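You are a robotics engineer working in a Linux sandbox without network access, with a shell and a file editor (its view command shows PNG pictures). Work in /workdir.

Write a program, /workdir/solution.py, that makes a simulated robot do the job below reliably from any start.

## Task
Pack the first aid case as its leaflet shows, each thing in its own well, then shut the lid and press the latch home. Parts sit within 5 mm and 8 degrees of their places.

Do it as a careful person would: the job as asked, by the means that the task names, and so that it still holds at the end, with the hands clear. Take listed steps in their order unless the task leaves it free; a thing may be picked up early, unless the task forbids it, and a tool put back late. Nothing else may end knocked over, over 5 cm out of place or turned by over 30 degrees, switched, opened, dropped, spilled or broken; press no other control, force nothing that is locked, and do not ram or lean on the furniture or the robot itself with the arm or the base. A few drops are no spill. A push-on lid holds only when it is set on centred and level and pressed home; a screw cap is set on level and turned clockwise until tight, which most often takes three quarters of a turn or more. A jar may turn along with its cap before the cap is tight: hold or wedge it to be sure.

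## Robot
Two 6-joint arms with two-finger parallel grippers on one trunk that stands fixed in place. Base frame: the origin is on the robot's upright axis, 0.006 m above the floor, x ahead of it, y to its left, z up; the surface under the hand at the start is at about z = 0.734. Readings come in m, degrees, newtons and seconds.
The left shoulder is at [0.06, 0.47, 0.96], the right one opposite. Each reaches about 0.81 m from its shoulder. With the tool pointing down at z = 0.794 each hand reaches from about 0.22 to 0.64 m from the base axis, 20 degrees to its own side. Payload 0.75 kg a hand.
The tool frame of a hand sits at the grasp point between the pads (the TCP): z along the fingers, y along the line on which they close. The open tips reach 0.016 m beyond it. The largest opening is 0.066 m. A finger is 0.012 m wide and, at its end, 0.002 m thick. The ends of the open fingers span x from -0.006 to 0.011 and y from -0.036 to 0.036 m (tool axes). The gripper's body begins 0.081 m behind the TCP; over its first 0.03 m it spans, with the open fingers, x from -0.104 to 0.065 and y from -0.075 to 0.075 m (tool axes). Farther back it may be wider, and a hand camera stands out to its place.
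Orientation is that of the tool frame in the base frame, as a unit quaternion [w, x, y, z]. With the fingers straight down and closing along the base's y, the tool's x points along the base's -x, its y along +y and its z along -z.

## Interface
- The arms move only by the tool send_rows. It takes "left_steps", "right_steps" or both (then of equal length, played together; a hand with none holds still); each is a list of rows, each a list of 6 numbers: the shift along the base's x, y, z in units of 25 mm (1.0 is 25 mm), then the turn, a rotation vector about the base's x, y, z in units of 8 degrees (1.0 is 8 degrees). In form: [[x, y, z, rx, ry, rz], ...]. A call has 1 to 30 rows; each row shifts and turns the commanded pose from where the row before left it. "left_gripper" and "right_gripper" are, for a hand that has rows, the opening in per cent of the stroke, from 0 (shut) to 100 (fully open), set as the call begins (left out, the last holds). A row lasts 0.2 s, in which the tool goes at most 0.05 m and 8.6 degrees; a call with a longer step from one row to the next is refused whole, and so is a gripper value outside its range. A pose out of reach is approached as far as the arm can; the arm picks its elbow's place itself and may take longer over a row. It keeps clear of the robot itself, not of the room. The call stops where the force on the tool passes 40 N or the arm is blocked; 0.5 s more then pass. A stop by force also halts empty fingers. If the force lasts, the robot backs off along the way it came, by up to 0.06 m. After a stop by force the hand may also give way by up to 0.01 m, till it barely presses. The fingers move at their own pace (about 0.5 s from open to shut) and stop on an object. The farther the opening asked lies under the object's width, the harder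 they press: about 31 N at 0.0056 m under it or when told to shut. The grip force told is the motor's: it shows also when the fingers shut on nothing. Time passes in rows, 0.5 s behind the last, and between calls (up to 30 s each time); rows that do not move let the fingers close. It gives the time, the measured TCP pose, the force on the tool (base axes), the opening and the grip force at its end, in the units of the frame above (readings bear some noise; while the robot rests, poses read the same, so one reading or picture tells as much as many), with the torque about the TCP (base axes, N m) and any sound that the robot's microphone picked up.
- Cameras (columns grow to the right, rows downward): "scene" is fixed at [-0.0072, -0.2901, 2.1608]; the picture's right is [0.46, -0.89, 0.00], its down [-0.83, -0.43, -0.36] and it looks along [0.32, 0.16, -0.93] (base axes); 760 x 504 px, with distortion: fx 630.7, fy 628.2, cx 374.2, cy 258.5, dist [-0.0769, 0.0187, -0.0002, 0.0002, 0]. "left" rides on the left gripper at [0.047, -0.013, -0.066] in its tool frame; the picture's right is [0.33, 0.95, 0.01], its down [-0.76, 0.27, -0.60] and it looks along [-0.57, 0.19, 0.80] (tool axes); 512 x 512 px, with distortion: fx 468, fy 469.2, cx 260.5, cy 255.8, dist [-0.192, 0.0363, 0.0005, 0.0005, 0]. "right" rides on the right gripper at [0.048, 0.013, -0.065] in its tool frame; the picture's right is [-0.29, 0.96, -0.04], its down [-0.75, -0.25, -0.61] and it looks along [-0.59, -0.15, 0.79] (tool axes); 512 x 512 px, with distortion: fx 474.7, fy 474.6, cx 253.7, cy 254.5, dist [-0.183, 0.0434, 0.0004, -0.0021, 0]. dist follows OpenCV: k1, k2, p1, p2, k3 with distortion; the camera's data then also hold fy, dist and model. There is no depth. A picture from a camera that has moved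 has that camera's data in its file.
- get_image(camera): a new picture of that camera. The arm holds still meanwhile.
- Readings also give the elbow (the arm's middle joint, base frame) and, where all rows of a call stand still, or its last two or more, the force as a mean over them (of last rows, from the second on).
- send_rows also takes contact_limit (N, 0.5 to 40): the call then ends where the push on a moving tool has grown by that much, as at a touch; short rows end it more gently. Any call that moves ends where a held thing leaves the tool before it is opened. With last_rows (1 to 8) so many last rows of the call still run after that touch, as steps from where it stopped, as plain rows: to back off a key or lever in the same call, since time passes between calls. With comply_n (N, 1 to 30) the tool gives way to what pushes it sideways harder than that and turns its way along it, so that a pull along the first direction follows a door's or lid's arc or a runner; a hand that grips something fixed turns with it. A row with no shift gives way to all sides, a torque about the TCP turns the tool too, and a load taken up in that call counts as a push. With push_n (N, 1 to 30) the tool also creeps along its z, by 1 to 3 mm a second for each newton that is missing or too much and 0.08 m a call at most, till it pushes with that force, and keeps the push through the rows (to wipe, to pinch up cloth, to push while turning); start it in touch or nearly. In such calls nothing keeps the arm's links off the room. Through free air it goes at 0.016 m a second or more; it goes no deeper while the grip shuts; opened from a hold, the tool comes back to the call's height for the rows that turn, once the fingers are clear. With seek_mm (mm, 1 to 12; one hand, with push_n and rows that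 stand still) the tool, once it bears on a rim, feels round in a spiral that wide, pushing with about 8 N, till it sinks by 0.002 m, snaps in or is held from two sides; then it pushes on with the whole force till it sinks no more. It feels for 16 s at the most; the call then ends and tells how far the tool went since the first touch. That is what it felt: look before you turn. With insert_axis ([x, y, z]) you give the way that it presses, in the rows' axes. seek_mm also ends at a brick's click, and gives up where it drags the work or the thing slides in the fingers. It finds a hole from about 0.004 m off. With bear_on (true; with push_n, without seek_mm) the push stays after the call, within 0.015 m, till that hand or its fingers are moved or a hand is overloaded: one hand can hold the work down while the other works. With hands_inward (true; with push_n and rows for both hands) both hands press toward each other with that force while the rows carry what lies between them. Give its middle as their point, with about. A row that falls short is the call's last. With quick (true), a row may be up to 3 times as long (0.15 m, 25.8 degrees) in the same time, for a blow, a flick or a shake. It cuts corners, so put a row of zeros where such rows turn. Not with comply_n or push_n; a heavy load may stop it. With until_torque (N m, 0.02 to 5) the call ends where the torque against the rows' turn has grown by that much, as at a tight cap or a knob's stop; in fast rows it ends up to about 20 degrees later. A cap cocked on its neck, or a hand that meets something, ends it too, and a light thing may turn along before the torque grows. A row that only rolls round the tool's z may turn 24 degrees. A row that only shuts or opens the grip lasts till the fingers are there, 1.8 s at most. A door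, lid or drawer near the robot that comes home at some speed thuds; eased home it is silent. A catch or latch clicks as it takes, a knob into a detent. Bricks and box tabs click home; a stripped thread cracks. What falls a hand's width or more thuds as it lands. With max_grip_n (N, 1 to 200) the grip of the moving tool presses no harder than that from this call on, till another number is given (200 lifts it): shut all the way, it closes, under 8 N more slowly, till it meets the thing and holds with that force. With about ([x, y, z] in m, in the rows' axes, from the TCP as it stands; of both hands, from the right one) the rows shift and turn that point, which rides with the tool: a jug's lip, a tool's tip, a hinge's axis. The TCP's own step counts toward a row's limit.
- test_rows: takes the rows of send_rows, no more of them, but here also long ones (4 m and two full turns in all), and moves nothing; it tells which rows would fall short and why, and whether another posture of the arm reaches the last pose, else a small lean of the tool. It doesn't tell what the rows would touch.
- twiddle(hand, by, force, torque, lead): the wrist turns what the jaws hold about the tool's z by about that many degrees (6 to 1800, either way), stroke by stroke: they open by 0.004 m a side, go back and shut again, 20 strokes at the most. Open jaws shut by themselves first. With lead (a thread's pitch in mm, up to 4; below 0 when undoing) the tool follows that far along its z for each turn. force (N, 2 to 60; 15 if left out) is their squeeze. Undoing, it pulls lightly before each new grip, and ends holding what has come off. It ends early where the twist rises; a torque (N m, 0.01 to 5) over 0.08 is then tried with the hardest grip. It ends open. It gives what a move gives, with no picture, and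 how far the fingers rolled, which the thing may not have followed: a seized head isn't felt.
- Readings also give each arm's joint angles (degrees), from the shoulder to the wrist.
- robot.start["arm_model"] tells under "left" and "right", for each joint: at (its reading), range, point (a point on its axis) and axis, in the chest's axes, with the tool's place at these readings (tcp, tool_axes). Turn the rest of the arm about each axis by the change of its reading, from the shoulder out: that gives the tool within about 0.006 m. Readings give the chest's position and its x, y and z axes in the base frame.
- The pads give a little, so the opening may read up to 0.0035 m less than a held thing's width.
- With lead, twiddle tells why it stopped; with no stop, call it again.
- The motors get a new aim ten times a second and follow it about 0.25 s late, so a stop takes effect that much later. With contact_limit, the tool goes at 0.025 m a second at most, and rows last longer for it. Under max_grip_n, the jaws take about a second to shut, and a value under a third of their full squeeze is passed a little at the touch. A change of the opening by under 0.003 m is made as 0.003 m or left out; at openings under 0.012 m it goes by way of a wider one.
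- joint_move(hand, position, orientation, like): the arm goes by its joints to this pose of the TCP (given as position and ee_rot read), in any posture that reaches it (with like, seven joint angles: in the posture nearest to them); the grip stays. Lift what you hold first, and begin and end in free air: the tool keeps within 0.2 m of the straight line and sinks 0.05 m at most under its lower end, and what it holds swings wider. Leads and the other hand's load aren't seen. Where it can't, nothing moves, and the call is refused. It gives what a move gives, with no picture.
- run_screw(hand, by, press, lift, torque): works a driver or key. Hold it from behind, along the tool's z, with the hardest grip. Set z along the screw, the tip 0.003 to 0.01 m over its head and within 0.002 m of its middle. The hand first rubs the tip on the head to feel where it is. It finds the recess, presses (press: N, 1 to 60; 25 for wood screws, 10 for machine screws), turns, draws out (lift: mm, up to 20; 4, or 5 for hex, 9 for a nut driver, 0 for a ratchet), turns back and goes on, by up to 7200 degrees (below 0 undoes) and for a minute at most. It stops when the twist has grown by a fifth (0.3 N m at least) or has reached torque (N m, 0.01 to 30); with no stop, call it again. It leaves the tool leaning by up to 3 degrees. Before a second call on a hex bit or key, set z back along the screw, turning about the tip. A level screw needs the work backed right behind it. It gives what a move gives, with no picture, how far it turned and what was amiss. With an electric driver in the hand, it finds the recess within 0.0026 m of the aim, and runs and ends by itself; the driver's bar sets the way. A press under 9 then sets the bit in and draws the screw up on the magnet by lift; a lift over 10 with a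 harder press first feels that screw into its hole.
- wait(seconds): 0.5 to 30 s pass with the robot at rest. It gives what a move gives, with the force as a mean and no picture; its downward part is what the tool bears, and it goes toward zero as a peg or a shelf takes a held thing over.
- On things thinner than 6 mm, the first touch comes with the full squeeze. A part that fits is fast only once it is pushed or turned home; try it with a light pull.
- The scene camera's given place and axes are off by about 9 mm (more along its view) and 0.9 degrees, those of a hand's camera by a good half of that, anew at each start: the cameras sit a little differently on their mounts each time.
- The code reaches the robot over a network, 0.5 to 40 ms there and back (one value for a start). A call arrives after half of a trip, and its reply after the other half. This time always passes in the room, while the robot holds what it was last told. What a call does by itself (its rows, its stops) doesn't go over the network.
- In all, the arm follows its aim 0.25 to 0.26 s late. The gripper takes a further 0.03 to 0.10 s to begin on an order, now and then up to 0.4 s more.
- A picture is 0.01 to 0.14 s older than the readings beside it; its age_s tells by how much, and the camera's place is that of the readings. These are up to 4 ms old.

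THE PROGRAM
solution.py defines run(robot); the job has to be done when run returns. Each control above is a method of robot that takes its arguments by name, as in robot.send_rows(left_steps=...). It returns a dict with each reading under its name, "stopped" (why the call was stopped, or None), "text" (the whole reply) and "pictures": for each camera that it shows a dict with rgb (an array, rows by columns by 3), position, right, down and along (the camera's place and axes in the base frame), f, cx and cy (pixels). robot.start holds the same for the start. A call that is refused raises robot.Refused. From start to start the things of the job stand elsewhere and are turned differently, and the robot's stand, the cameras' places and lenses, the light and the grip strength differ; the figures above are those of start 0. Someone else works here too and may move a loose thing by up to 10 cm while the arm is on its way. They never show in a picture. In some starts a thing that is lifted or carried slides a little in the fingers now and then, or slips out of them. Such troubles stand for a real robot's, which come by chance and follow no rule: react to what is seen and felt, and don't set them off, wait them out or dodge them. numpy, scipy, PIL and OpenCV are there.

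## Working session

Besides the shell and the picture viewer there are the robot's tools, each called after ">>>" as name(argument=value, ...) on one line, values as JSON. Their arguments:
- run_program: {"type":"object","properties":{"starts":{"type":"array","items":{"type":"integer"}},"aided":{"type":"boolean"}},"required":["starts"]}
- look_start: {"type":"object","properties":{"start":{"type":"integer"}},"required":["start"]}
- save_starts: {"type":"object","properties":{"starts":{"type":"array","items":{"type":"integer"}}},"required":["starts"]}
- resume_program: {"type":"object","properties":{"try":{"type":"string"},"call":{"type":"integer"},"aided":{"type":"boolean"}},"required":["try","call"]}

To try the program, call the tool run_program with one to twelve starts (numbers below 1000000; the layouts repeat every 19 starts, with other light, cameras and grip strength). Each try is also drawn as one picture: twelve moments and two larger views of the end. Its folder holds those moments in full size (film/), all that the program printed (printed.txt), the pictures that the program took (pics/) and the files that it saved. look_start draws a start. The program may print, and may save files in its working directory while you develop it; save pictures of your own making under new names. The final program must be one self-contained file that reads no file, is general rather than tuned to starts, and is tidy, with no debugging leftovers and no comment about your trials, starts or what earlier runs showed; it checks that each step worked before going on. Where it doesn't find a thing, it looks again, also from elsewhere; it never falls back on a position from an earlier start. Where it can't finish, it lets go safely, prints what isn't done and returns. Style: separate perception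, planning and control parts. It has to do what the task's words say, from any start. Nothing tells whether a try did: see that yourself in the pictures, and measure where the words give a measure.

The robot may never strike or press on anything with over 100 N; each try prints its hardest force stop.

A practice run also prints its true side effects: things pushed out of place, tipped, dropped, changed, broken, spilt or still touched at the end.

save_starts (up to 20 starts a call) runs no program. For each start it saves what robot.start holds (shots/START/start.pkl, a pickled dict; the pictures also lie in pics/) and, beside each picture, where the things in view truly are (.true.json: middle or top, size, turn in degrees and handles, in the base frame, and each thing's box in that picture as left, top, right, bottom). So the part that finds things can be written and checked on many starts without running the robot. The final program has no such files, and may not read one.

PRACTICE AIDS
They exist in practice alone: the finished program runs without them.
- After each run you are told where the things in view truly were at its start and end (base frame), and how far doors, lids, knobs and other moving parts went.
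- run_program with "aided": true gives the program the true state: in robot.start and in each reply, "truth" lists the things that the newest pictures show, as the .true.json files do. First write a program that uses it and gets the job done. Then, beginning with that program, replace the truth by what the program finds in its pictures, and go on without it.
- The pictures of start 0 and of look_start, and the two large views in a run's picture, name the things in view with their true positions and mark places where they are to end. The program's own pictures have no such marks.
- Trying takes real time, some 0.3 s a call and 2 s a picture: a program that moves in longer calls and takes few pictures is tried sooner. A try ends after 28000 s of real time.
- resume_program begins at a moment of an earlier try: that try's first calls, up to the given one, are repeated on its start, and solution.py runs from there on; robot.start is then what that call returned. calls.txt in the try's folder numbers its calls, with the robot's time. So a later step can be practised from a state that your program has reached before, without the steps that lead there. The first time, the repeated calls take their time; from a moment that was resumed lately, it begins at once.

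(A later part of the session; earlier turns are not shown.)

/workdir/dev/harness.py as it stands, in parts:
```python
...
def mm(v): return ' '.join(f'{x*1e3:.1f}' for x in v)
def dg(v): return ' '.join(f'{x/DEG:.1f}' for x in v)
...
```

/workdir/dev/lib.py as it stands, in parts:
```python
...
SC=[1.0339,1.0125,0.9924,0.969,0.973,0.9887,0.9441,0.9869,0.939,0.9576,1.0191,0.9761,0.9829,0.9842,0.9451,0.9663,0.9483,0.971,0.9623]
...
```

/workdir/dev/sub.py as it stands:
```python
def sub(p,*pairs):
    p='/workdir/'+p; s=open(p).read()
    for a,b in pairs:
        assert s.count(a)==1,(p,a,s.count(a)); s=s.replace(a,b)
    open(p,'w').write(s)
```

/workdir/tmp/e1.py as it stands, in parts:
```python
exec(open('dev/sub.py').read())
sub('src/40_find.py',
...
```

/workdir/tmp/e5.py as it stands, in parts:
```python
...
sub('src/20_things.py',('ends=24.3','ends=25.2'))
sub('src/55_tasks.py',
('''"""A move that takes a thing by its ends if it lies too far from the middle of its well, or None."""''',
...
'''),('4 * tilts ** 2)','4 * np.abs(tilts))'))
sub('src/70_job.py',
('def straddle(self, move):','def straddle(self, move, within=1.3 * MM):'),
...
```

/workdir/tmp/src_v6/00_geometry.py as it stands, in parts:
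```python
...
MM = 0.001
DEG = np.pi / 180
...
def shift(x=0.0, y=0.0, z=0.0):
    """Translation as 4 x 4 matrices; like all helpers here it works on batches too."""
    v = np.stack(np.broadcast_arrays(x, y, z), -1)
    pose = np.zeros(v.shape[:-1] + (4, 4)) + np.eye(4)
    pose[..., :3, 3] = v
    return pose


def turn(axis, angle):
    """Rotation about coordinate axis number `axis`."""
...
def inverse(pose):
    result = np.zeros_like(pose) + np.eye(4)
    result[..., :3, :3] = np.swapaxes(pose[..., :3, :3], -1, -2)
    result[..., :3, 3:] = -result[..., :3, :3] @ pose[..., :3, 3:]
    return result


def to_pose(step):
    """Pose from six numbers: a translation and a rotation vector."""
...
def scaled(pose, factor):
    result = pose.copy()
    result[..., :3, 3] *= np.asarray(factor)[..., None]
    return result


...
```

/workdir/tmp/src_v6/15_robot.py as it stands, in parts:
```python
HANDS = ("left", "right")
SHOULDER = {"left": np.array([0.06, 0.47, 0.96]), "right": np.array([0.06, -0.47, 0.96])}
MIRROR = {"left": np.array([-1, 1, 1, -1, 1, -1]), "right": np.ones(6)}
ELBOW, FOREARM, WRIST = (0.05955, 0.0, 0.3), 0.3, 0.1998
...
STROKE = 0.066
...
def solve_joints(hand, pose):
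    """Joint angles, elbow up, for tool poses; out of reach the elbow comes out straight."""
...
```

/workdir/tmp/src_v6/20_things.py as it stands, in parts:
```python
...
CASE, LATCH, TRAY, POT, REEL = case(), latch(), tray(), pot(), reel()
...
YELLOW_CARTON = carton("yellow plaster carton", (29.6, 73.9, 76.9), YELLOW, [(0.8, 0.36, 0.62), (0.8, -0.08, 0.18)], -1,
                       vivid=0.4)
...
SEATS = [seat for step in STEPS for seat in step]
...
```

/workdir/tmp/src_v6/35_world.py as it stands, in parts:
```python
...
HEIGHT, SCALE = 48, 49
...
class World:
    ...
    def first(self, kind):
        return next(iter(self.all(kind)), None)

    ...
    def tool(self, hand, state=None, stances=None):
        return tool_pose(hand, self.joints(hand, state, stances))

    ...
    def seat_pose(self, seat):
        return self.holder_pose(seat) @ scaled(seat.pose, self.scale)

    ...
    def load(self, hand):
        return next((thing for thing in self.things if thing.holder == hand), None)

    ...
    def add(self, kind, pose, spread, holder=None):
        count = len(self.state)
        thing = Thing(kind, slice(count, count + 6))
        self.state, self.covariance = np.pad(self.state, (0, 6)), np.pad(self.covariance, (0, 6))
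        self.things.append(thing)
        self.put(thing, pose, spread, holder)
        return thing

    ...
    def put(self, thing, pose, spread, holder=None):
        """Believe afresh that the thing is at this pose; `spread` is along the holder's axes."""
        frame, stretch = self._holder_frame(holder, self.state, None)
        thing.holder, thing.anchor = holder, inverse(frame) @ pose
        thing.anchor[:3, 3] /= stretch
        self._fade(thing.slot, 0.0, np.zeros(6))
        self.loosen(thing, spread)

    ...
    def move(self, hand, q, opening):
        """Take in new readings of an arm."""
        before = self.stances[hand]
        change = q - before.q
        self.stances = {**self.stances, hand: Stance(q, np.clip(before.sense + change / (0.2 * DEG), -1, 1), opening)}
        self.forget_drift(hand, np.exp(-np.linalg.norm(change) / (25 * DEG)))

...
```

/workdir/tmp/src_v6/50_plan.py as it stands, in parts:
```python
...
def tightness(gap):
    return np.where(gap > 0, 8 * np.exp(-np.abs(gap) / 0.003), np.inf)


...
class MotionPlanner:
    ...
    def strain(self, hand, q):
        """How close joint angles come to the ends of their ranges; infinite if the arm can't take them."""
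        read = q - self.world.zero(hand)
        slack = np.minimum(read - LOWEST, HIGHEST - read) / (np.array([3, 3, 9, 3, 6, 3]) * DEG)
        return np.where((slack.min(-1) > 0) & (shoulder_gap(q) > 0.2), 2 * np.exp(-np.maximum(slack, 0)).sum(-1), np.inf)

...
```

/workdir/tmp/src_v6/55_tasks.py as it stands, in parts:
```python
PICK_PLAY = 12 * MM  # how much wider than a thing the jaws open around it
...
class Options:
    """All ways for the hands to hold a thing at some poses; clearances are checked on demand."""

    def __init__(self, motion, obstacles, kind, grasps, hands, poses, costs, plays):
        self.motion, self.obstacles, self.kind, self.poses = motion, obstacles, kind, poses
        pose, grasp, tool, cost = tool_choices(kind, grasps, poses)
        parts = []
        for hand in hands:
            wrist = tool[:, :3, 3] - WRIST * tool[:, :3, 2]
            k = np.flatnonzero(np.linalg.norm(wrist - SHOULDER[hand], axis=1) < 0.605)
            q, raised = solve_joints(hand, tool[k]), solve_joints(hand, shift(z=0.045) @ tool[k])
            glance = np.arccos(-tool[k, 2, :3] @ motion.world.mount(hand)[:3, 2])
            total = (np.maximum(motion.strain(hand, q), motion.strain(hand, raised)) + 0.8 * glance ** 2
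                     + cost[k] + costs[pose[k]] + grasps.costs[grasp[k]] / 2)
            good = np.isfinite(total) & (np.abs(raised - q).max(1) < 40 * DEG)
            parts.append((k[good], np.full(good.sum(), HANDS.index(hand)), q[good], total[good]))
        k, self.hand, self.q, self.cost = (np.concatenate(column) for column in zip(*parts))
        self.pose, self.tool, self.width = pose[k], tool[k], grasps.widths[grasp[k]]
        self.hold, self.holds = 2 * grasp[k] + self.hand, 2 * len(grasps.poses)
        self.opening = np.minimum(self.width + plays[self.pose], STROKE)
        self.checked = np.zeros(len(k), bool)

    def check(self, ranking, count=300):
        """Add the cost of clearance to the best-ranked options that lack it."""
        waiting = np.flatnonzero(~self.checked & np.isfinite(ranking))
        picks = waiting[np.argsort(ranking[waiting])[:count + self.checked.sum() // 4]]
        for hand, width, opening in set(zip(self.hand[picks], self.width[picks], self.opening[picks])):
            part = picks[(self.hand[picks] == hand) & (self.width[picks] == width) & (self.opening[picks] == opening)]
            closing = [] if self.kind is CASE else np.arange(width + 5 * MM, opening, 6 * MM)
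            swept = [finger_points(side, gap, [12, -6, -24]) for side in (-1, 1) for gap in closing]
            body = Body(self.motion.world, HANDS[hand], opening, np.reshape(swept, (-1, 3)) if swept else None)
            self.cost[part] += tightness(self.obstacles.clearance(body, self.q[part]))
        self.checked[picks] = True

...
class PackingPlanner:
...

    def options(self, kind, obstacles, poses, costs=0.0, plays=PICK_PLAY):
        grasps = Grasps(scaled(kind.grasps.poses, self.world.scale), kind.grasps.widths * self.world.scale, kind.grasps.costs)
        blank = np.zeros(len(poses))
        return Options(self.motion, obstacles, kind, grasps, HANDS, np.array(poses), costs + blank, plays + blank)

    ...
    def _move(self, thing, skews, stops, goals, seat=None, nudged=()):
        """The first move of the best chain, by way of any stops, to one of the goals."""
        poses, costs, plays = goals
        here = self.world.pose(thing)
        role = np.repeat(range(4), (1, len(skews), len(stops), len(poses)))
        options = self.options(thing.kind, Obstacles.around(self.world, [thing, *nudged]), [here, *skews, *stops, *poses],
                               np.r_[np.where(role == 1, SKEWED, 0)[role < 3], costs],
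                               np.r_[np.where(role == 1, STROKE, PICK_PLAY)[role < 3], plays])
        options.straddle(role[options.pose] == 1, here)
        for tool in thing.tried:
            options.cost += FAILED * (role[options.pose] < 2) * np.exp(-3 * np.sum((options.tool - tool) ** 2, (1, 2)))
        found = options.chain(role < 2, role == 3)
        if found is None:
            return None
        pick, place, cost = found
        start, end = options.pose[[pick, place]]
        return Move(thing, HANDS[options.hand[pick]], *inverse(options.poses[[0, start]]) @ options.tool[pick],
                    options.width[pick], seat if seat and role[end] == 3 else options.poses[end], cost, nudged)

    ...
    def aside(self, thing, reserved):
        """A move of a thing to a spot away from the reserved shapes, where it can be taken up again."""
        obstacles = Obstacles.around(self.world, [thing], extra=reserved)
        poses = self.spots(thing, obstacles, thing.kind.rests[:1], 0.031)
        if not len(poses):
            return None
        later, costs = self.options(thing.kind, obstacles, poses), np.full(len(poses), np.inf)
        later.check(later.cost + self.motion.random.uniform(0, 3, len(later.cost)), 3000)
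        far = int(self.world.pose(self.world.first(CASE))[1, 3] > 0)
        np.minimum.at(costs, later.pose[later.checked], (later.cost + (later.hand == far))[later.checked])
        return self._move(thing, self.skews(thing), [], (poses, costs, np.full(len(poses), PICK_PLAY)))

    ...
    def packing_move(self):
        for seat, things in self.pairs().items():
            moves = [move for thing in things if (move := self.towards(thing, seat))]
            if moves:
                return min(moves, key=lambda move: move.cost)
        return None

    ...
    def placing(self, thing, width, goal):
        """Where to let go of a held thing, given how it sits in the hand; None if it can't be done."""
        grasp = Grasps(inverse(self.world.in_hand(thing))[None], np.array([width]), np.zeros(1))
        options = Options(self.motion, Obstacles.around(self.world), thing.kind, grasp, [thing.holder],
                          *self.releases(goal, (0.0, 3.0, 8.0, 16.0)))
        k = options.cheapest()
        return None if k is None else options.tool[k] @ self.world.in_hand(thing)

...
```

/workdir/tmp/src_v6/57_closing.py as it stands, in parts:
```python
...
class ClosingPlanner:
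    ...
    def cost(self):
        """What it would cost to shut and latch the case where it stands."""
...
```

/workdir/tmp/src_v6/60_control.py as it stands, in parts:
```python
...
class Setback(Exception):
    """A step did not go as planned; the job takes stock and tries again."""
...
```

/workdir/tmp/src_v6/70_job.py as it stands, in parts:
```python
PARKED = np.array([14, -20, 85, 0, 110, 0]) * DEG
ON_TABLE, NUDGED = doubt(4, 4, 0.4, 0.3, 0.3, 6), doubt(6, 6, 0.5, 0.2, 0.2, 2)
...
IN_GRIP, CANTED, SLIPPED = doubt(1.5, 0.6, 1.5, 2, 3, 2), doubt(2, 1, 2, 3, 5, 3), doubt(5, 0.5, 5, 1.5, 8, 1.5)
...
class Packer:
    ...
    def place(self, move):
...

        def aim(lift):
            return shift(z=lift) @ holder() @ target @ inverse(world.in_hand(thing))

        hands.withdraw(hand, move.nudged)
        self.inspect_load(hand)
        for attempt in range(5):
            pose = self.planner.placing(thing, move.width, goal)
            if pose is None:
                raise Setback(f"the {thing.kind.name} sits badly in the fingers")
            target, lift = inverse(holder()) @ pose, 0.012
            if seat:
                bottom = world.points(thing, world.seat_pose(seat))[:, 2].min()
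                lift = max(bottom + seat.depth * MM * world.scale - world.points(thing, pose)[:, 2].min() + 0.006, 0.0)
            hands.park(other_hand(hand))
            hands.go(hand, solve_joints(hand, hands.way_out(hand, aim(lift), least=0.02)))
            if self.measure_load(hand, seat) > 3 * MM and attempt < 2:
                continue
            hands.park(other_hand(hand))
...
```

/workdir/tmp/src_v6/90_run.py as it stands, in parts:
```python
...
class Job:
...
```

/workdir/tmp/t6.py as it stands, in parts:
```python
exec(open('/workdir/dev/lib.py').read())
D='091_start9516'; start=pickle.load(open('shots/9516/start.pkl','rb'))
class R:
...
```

View /workdir/tmp/show.png

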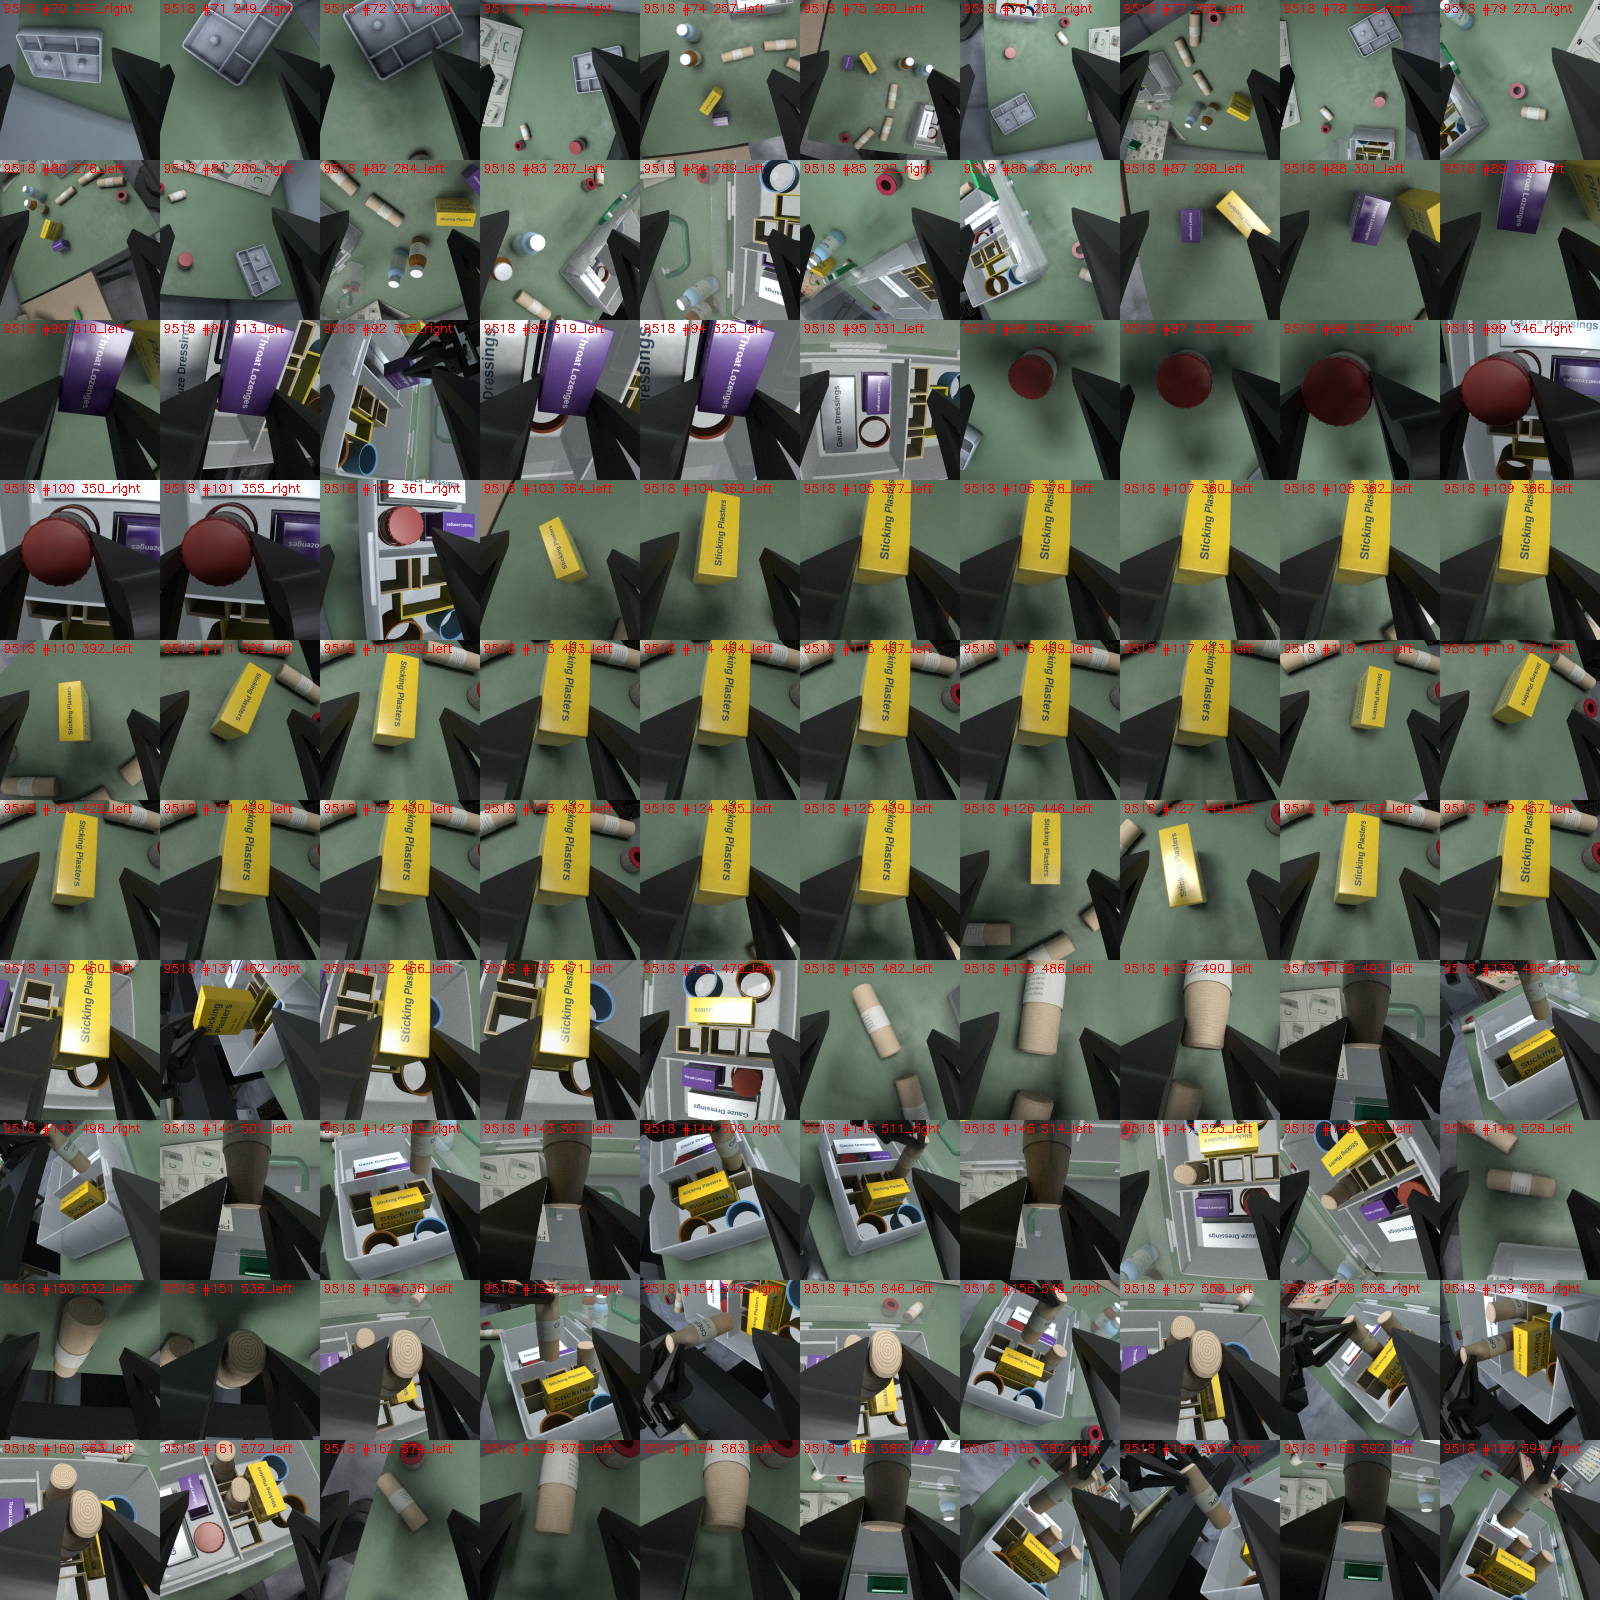

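View /workdir/tmp/ends.png

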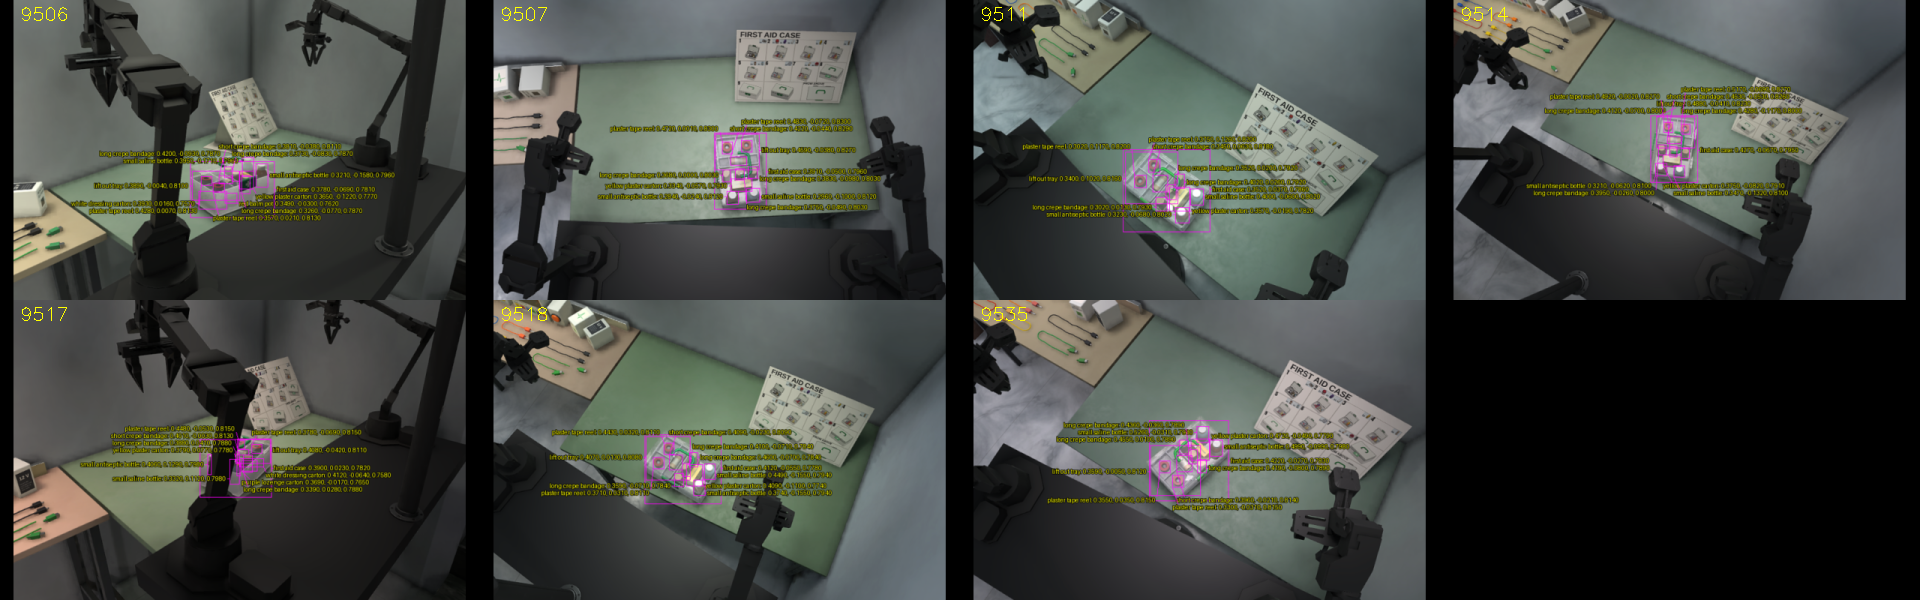

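```bash
cd /workdir; sed -n 1,12p src/15_robot.py; sed -n '/def way_out/,/^$/p' src/50_plan.py; sed -n 1,11p src/35_world.py; cat > tmp/t7.py <<'E'
exec(open('/workdir/dev/lib.py').read())
start=pickle.load(open('shots/9516/start.pkl','rb'))
class R: Refused=KeyError; start=start
job=Job(R); w=job.world; w.unknown=0; w.desk=shift(.57,-.12); rng=np.random.default_rng(0)
w.state[SCALE]=SC[18]; w.state[HEIGHT]=.7315
w.add(CASE,shift(.409,-.055,w.table+.0025)@turn(2,-89*DEG),ON_TABLE)
for h in HANDS: w.move(h,PARKED*MIRROR[h],STROKE)
for s in SEATS[:3]: w.add(s.kind,w.seat_pose(s),ON_TABLE,w.first(CASE)).seat=s
P=shift(.571,.299,w.table)@turn(2,-42*DEG)@scaled(YELLOW_CARTON.rests[0],w.scale); t=w.add(YELLOW_CARTON,P,ON_TABLE)
for dy in np.arange(-30,31,10):
    w.put(w.first(CASE),shift(.409,-.055+dy*MM,w.table+.0025)@turn(2,-89*DEG),ON_TABLE); w.put(t,P,ON_TABLE)
    m=job.planner.packing_move(); ok=[]
    for k in range(12):
        w.put(t,w.tool(m.hand)@to_pose(rng.normal(size=6)*IN_GRIP*(k>0)*.8)@inverse(m.held),IN_GRIP,m.hand); p=job.planner.placing(t,m.width,m.goal); ok.append(p is not None)
        if not k: T=p@m.held
    print(dy,m.hand,isinstance(m.goal,Seat),round(m.cost,1),np.mean(ok).round(2),dg(solve_joints(m.hand,T)),'|',dg(solve_joints(m.hand,shift(z=.045)@T)),mm([np.linalg.norm(T[:3,3]+z*Z-WRIST*T[:3,2]-SHOULDER[m.hand]) for z in (0,.045)]),dg([np.arccos(-T[2,2])]))
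E
python3 tmp/t7.py
```

```text
HANDS = ("left", "right")
SHOULDER = {"left": np.array([0.06, 0.47, 0.96]), "right": np.array([0.06, -0.47, 0.96])}
MIRROR = {"left": np.array([-1, 1, 1, -1, 1, -1]), "right": np.ones(6)}
ELBOW, FOREARM, WRIST = (0.05955, 0.0, 0.3), 0.3, 0.1998
LOWEST = np.array([-100, -70, 27, -160, 11, -171]) * DEG
HIGHEST = np.array([100, 69.3, 165, 160, 122, 171]) * DEG
AXES = (2, 1, 1, 2, 1, 2)
MASSES = ((1, 0.80, (0.012, 0, 0.207)), (2, 0.79, (0, 0, 0.106)), (3, 0.32, (0, 0, -0.049)),
          (4, 0.41, (0.01, 0, 0.047)), (5, 0.72, (-0.01, 0, -0.1)))  # link, kg, centre
STROKE = 0.066
PAD = np.array([2.5, 0, 6]) * MM  # the middle of the pads in the tool frame
TIP = np.array([2.5, 0, 16]) * MM  # between the fingertips
    def way_out(self, body, obstacles, tool, least=0.03, graze=MM):
        """A tool pose in open space with a clear straight way to this one, or None."""
        ways = [carry(turn(2, a * DEG) @ turn(1, b * DEG), Z[None])[0] for b in (12, 30, 55) for a in range(0, 360, 45)]
        ways = np.array([Z, -tool[:3, 2], unit(Z - tool[:3, 2]), unit(Z - tool[2, 1] * tool[:3, 1])] + ways)
        lengths = np.r_[0:20:4, 20:151:10] * MM
        poses, q, gap, cost = self._probe(body, obstacles, tool, ways, lengths)
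        barred = (np.abs(q - q[0, 0]).max(-1) > 70 * DEG) | (gap < min(gap[0, 0], 0) - graze)
        cost += lengths + 100 * np.maximum(0.019 - gap, 0)
        cost[np.logical_or.accumulate(barred, 1) | (lengths < least) | (gap < 0.007)] = np.inf
        return poses[np.unravel_index(cost.argmin(), cost.shape)] if np.isfinite(cost.min()) else None

@dataclass(eq=False)
class Thing:
    kind: Kind
    slot: slice  # its six numbers in the world's state
    holder: object = None  # None on the table, else a hand or another thing
    anchor: np.ndarray = None  # pose in the holder, before the state's correction
    seat: Seat = None  # set once it is packed
    astray: bool = False  # it has to be looked for
    tried: tuple = ()  # tool poses from which it could not be taken up


-30 left False 5.0 1.0 -70.3 40.8 81.0 13.2 47.4 131.6 | -70.3 36.5 79.4 12.1 53.2 133.3 497.1 501.8 15.0
-20 left False 4.9 1.0 -70.2 40.1 82.4 16.9 61.3 71.2 | -70.2 35.7 80.8 16.1 67.0 73.1 492.9 497.6 15.0
-10 left False 4.9 1.0 -70.2 40.1 82.4 16.9 61.3 71.2 | -70.2 35.7 80.8 16.1 67.0 73.1 492.9 497.6 15.0
0 left True 7.6 0.42 -73.9 68.7 31.9 51.2 69.8 89.1 | -73.9 65.3 30.2 49.8 73.1 93.3 596.0 597.6 50.1
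10 left True 4.7 0.75 -71.3 65.8 35.2 40.4 67.9 94.6 | -71.3 62.7 32.8 39.1 72.2 98.4 592.6 595.1 40.1
20 left True 2.8 0.83 -68.5 65.0 36.1 34.6 66.7 99.0 | -68.5 62.0 33.6 33.4 71.4 102.3 591.6 594.4 35.1
30 left True 2.1 1.0 -68.2 62.6 43.3 41.5 62.3 93.6 | -68.2 58.8 41.9 39.9 66.2 97.3 582.3 584.3 40.1
```

```bash
cd /workdir; diff -rq src tmp/src_v6; grep -n "self.options(\|packing.options(\|Options(" src/*.py; cat > tmp/e.py <<'E'
exec(open('dev/sub.py').read())
sub('src/35_world.py',("    tried: tuple = ()  # tool poses from which it could not be taken up\n","    tried: tuple = ()  # tool poses from which it could not be taken up\n    misfits: int = 0  # how often it came to sit in the hand so that it could not be placed\n"))
sub('src/70_job.py',("""            if pose is None:
                raise Setback(f"the {thing.kind.name} sits badly""","""            if pose is None:
                thing.misfits += 1
                raise Setback(f"the {thing.kind.name} sits badly"""))
sub('src/55_tasks.py',
('''    """All ways for the hands to hold a thing at some poses; clearances are checked on demand."""

    def __init__(self, motion, obstacles, kind, grasps, hands, poses, costs, plays):
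        self.motion, self.obstacles, self.kind, self.poses = motion, obstacles, kind, poses
''','''    """All ways for the hands to hold a thing at some poses; clearances are checked on demand.

    `caution` weighs nearness to the joints' limits and to obstacles.
    """

    def __init__(self, motion, obstacles, kind, grasps, hands, poses, costs, plays, caution=1.0):
        self.motion, self.obstacles, self.kind, self.poses, self.caution = motion, obstacles, kind, poses, caution
'''),
("total = (np.maximum(motion.strain(hand, q)","total = (caution * np.maximum(motion.strain(hand, q)"),
("self.cost[part] += tightness(","self.cost[part] += self.caution * tightness("),
("    def options(self, kind, obstacles, poses, costs=0.0, plays=PICK_PLAY):\n","    def options(self, thing, obstacles, poses, costs=0.0, plays=PICK_PLAY):\n        kind, blank, caution = thing.kind, np.zeros(len(poses)), 1 + 2 * min(thing.misfits, 3)\n"),
("""        blank = np.zeros(len(poses))
        return Options(self.motion, obstacles, kind, grasps, HANDS, np.array(poses), costs + blank, plays + blank)""","""        return Options(self.motion, obstacles, kind, grasps, HANDS, np.array(poses), costs + blank, plays + blank, caution)"""),
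("self.options(thing.kind, Obstacles","self.options(thing, Obstacles"),
("self.options(thing.kind, obstacles","self.options(thing, obstacles"))
E
python3 tmp/e.py; awk 'length>130' src/*.py; sed -i 's/^for dy in np.arange(-30,31,10):/for t.misfits,dy in itertools.product((0,1,2),(0,10,20)):/' tmp/t7.py; python3 tmp/t7.py | cut -c1-40;  S=140 C=12 python3 dev/lastpics.py 093_start9518 25 73 093_start9507 22 58 093_start9511 22 46
```

```text
src/55_tasks.py:134:        return Options(self.motion, obstacles, kind, grasps, HANDS, np.array(poses), costs + blank, plays + blank)
src/55_tasks.py:182:        options = self.options(thing.kind, Obstacles.around(self.world, [thing, *nudged]), [here, *skews, *stops, *poses],
src/55_tasks.py:212:        later, costs = self.options(thing.kind, obstacles, poses), np.full(len(poses), np.inf)
src/55_tasks.py:259:        options = Options(self.motion, Obstacles.around(world, [thing, thing.holder]), kind, grasps, HANDS, *self.releases(ideal))
src/55_tasks.py:269:        options = Options(self.motion, Obstacles.around(self.world), thing.kind, grasp, [thing.holder],
src/55_tasks.py:345:        options = self.packing.options(thing.kind, Obstacles.around(world, gone), [world.pose(thing), *skews],
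src/55_tasks.py:373:        holds = self.packing.options(CASE, Obstacles.around(world, world.loose()), [here])
src/55_tasks.py:456:        options = self.packing.options(CASE, Obstacles.around(self.world), poses)
0 left True 7.6 0.42 -73.9 68.7 31.9 51.
10 left True 4.7 0.75 -71.3 65.8 35.2 40
20 left True 2.8 0.92 -68.5 65.0 36.1 34
0 left False 5.1 1.0 -70.2 40.1 82.4 16.
10 left True 7.4 0.92 -72.5 65.0 38.3 46
20 left True 5.1 1.0 -69.8 64.3 39.8 41.
0 left False 5.3 1.0 -70.2 40.1 82.4 16.
10 left True 9.4 1.0 -72.5 65.0 38.3 46.
20 left True 6.4 1.0 -71.0 62.1 42.7 41.
```

View /workdir/tmp/show.png

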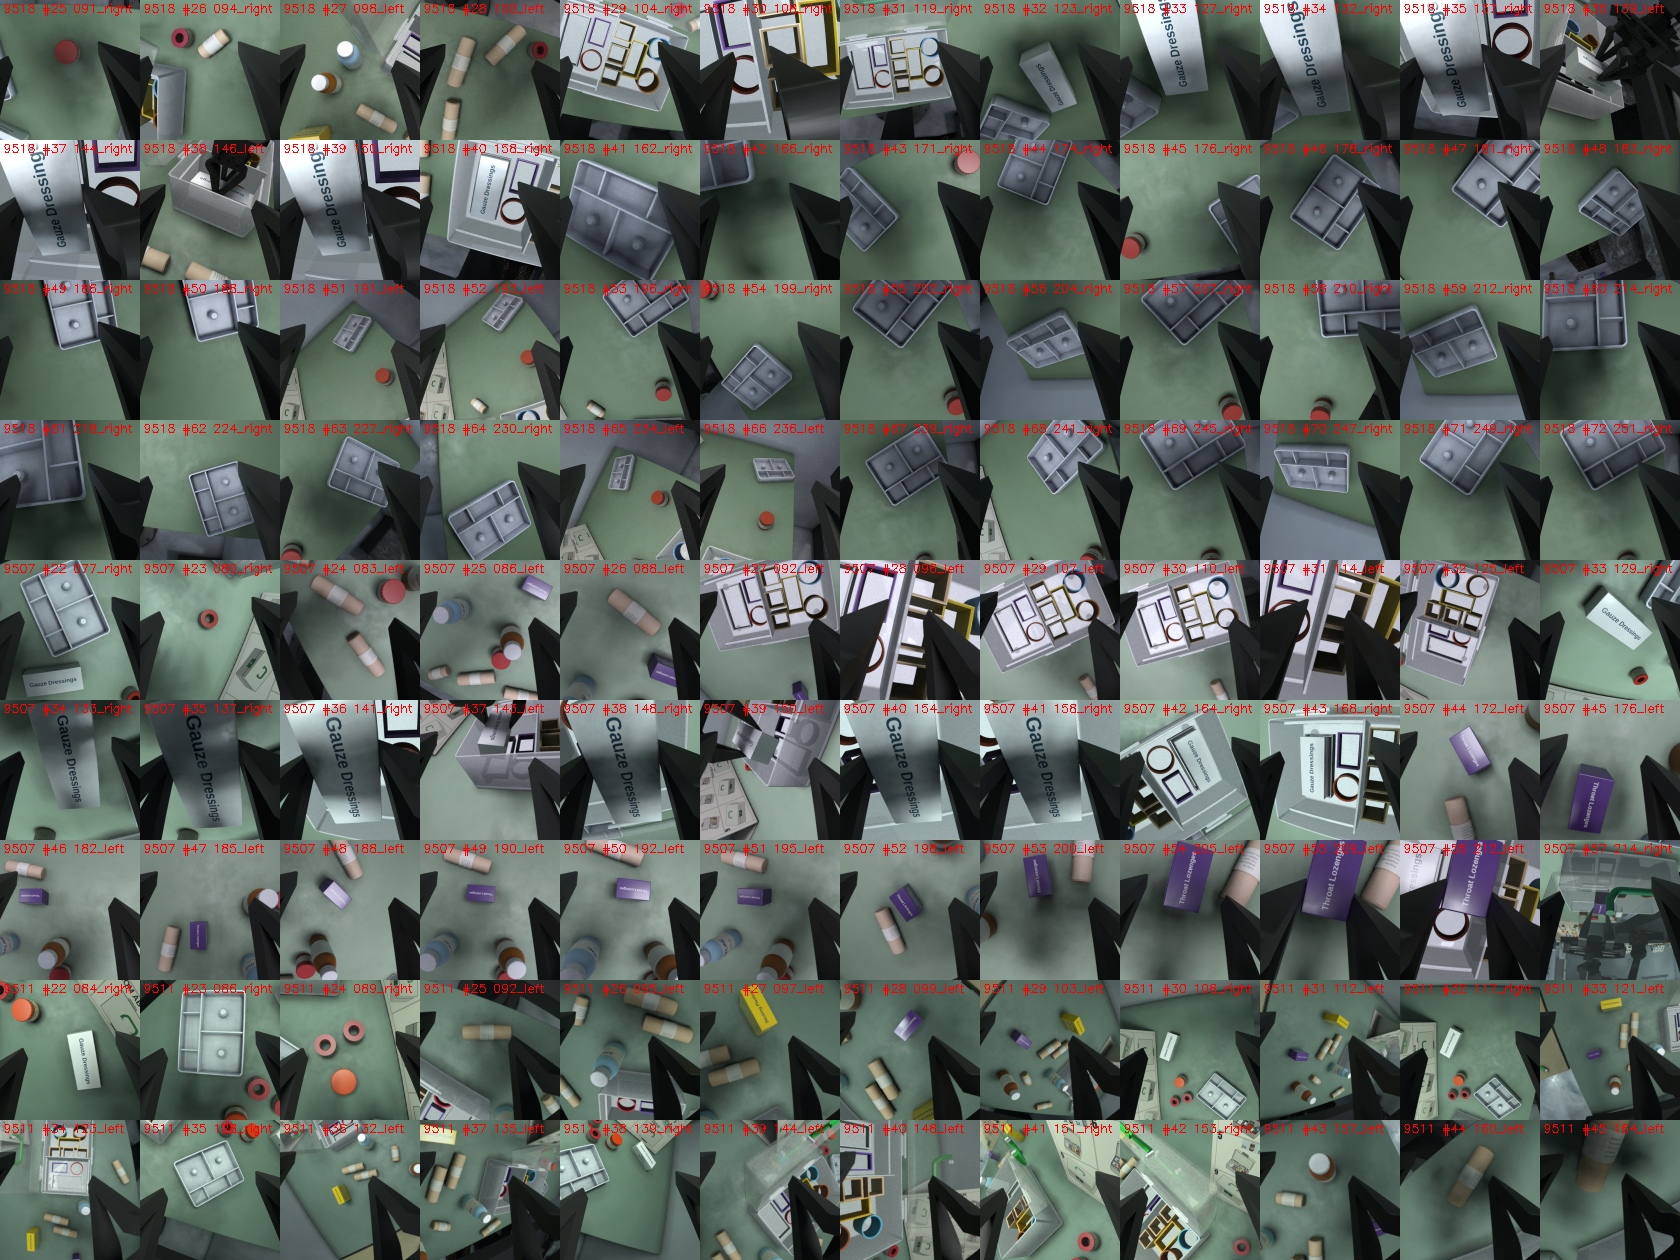

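```bash
cd /workdir; cat > tmp/e.py <<'E'
exec(open('dev/sub.py').read())
sub('src/55_tasks.py',
("    def options(self, thing, obstacles, poses, costs=0.0, plays=PICK_PLAY):\n        kind, blank, caution = thing.kind, np.zeros(len(poses)), 1 + 2 * min(thing.misfits, 3)\n","    def options(self, kind, obstacles, poses, costs=0.0, plays=PICK_PLAY, caution=1.0):\n"),
("""        return Options(self.motion, obstacles, kind, grasps, HANDS, np.array(poses), costs + blank""","""        blank = np.zeros(len(poses))
        return Options(self.motion, obstacles, kind, grasps, HANDS, np.array(poses), costs + blank"""),
("self.options(thing, Obstacles","self.options(thing.kind, Obstacles"),
("self.options(thing, obstacles","self.options(thing.kind, obstacles"),
("PICK_PLAY)[role < 3], plays])","PICK_PLAY)[role < 3], plays], 1 + 2 * min(thing.misfits, 3))"))
E
python3 tmp/e.py; diff -r src tmp/src_v6 | grep -c '^<'; python3 tmp/t7.py | cut -c1-28 | tr '\n' ';'; S=200 C=8 python3 dev/lastpics.py 093_start9518 2 26; sed -n 48,68p src/20_things.py; grep -n "proof" src/20_things.py
```

```text
13
0 left True 7.6 0.42 -73.9 6;10 left True 4.7 0.75 -71.3 ;20 left True 2.8 0.92 -68.5 ;0 left False 5.1 1.0 -70.2 4;10 left True 7.4 0.92 -72.5 ;20 left True 5.1 1.0 -69.8 6;0 left False 5.3 1.0 -70.2 4;10 left True 9.4 1.0 -72.5 6;20 left True 6.4 1.0 -71.0 6;    shape: Shape
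    rests: list = field(default_factory=lambda: [np.eye(4)])  # on a level top, the usual one first
    symmetry: np.ndarray = field(default_factory=lambda: np.eye(4)[None])
    grasps: Grasps = None
    squeeze: float = 20.0
    pinch: float = STROKE  # how far under its width the jaws may close
    release: float = 5 * MM  # how far over its width they must open to let it go
    round: bool = False
    soft: bool = False
    vivid: float = 0.7  # the share of its colours that pictures can be trusted to bear out
    cant: float = 0.4  # how far off level the jaws may close on it
    prints: list = field(default_factory=list)
    lookalikes: np.ndarray = None  # turns that hardly change its outline, so that only its print tells them apart
    dented: Shape = None  # how it looks once the jaws have shut on it beyond that pinch

    @property
    def proof(self):
        """The share of its edges that must show to tell it for sure; white things have nothing else."""
        return {TRAY: 0.55, WHITE_CARTON: 0.45, CASE: 0.5}.get(self, 0.33 if self.soft else 0.28)


64:    def proof(self):
226:    proof: float = 0.27  # the share of its edges that must show there
253:    [Seat(WHITE_CARTON, CASE, (-91.8, 0, FLOOR), 14.7, (4, 8, 12), (0, 8, 17, 26, 35), proof=0.5),
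254:     Seat(PURPLE_CARTON, CASE, (-36.6, 32.6, FLOOR), 14.7, (4, 8), (0, 8, 17, 26), proof=0.4),
256:    [Seat(YELLOW_CARTON, CASE, (57.3, 0, FLOOR), 33.6, (3,), (2, 10, 18), proof=0.38)],
261:    [Seat(TRAY, CASE, (-69.2, 0, LEDGE), RIM - LEDGE, play=(1, 1, 0.7, 0.6, 0.6, 0.7), sidestep=-2, proof=0.58)],
264:     *(Seat(REEL, TRAY, (-19.7, y, 3), 18.1, (), (1, 6, 12), proof=0.35) for y in (37.6, -37.6))],
```

View /workdir/tmp/show.png

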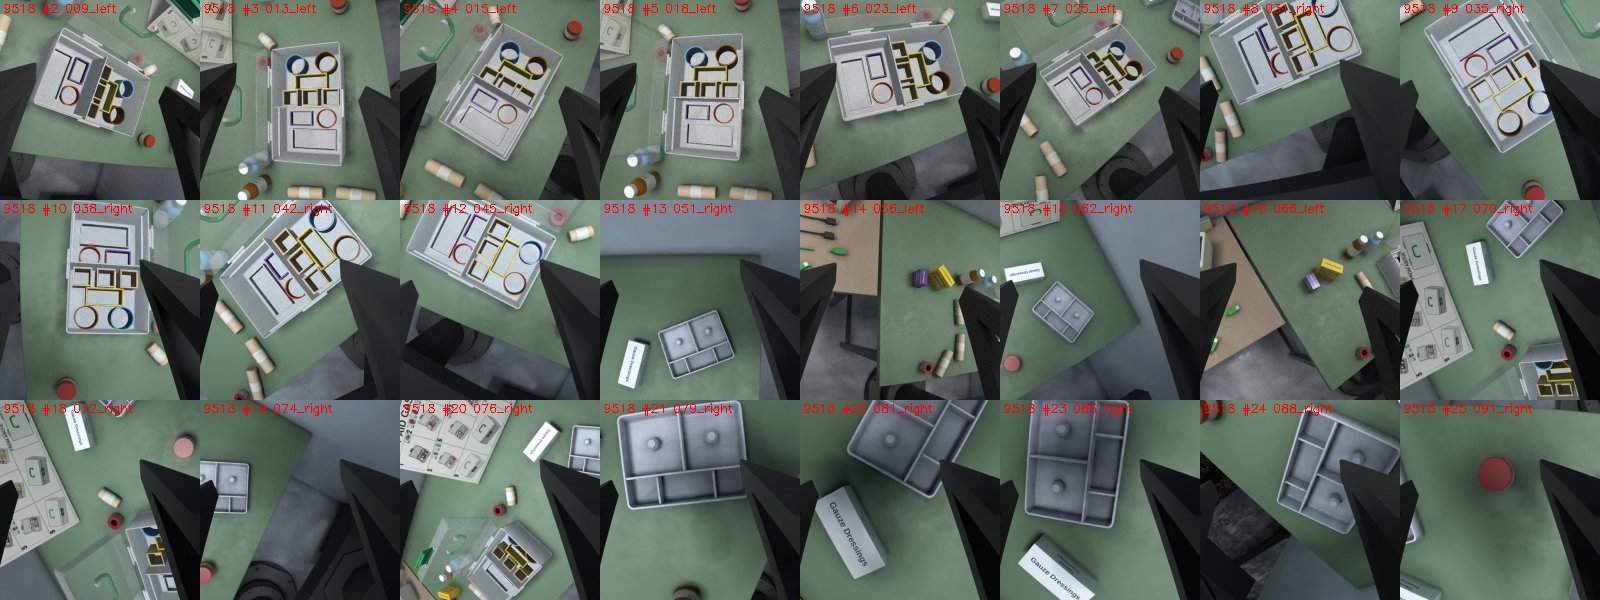

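>>> save_starts(starts=[9518,9511,9517,9535,9503,9514,7608,7604,7601,7609,7612])

```text
shots/9518: start.pkl, pics/000_scene.true.json, pics/000_right.true.json, pics/000_left.true.json
shots/9511: start.pkl, pics/000_scene.true.json, pics/000_right.true.json, pics/000_left.true.json
shots/9517: start.pkl, pics/000_scene.true.json, pics/000_right.true.json, pics/000_left.true.json
shots/9535: start.pkl, pics/000_scene.true.json, pics/000_right.true.json, pics/000_left.true.json
shots/9503: start.pkl, pics/000_scene.true.json, pics/000_right.true.json, pics/000_left.true.json
shots/9514: start.pkl, pics/000_scene.true.json, pics/000_right.true.json, pics/000_left.true.json
shots/7608: start.pkl, pics/000_scene.true.json, pics/000_right.true.json, pics/000_left.true.json
shots/7604: start.pkl, pics/000_scene.true.json, pics/000_right.true.json, pics/000_left.true.json
shots/7601: start.pkl, pics/000_scene.true.json, pics/000_right.true.json, pics/000_left.true.json
shots/7609: start.pkl, pics/000_scene.true.json, pics/000_right.true.json, pics/000_left.true.json
shots/7612: start.pkl, pics/000_scene.true.json, pics/000_right.true.json, pics/000_left.true.json
```

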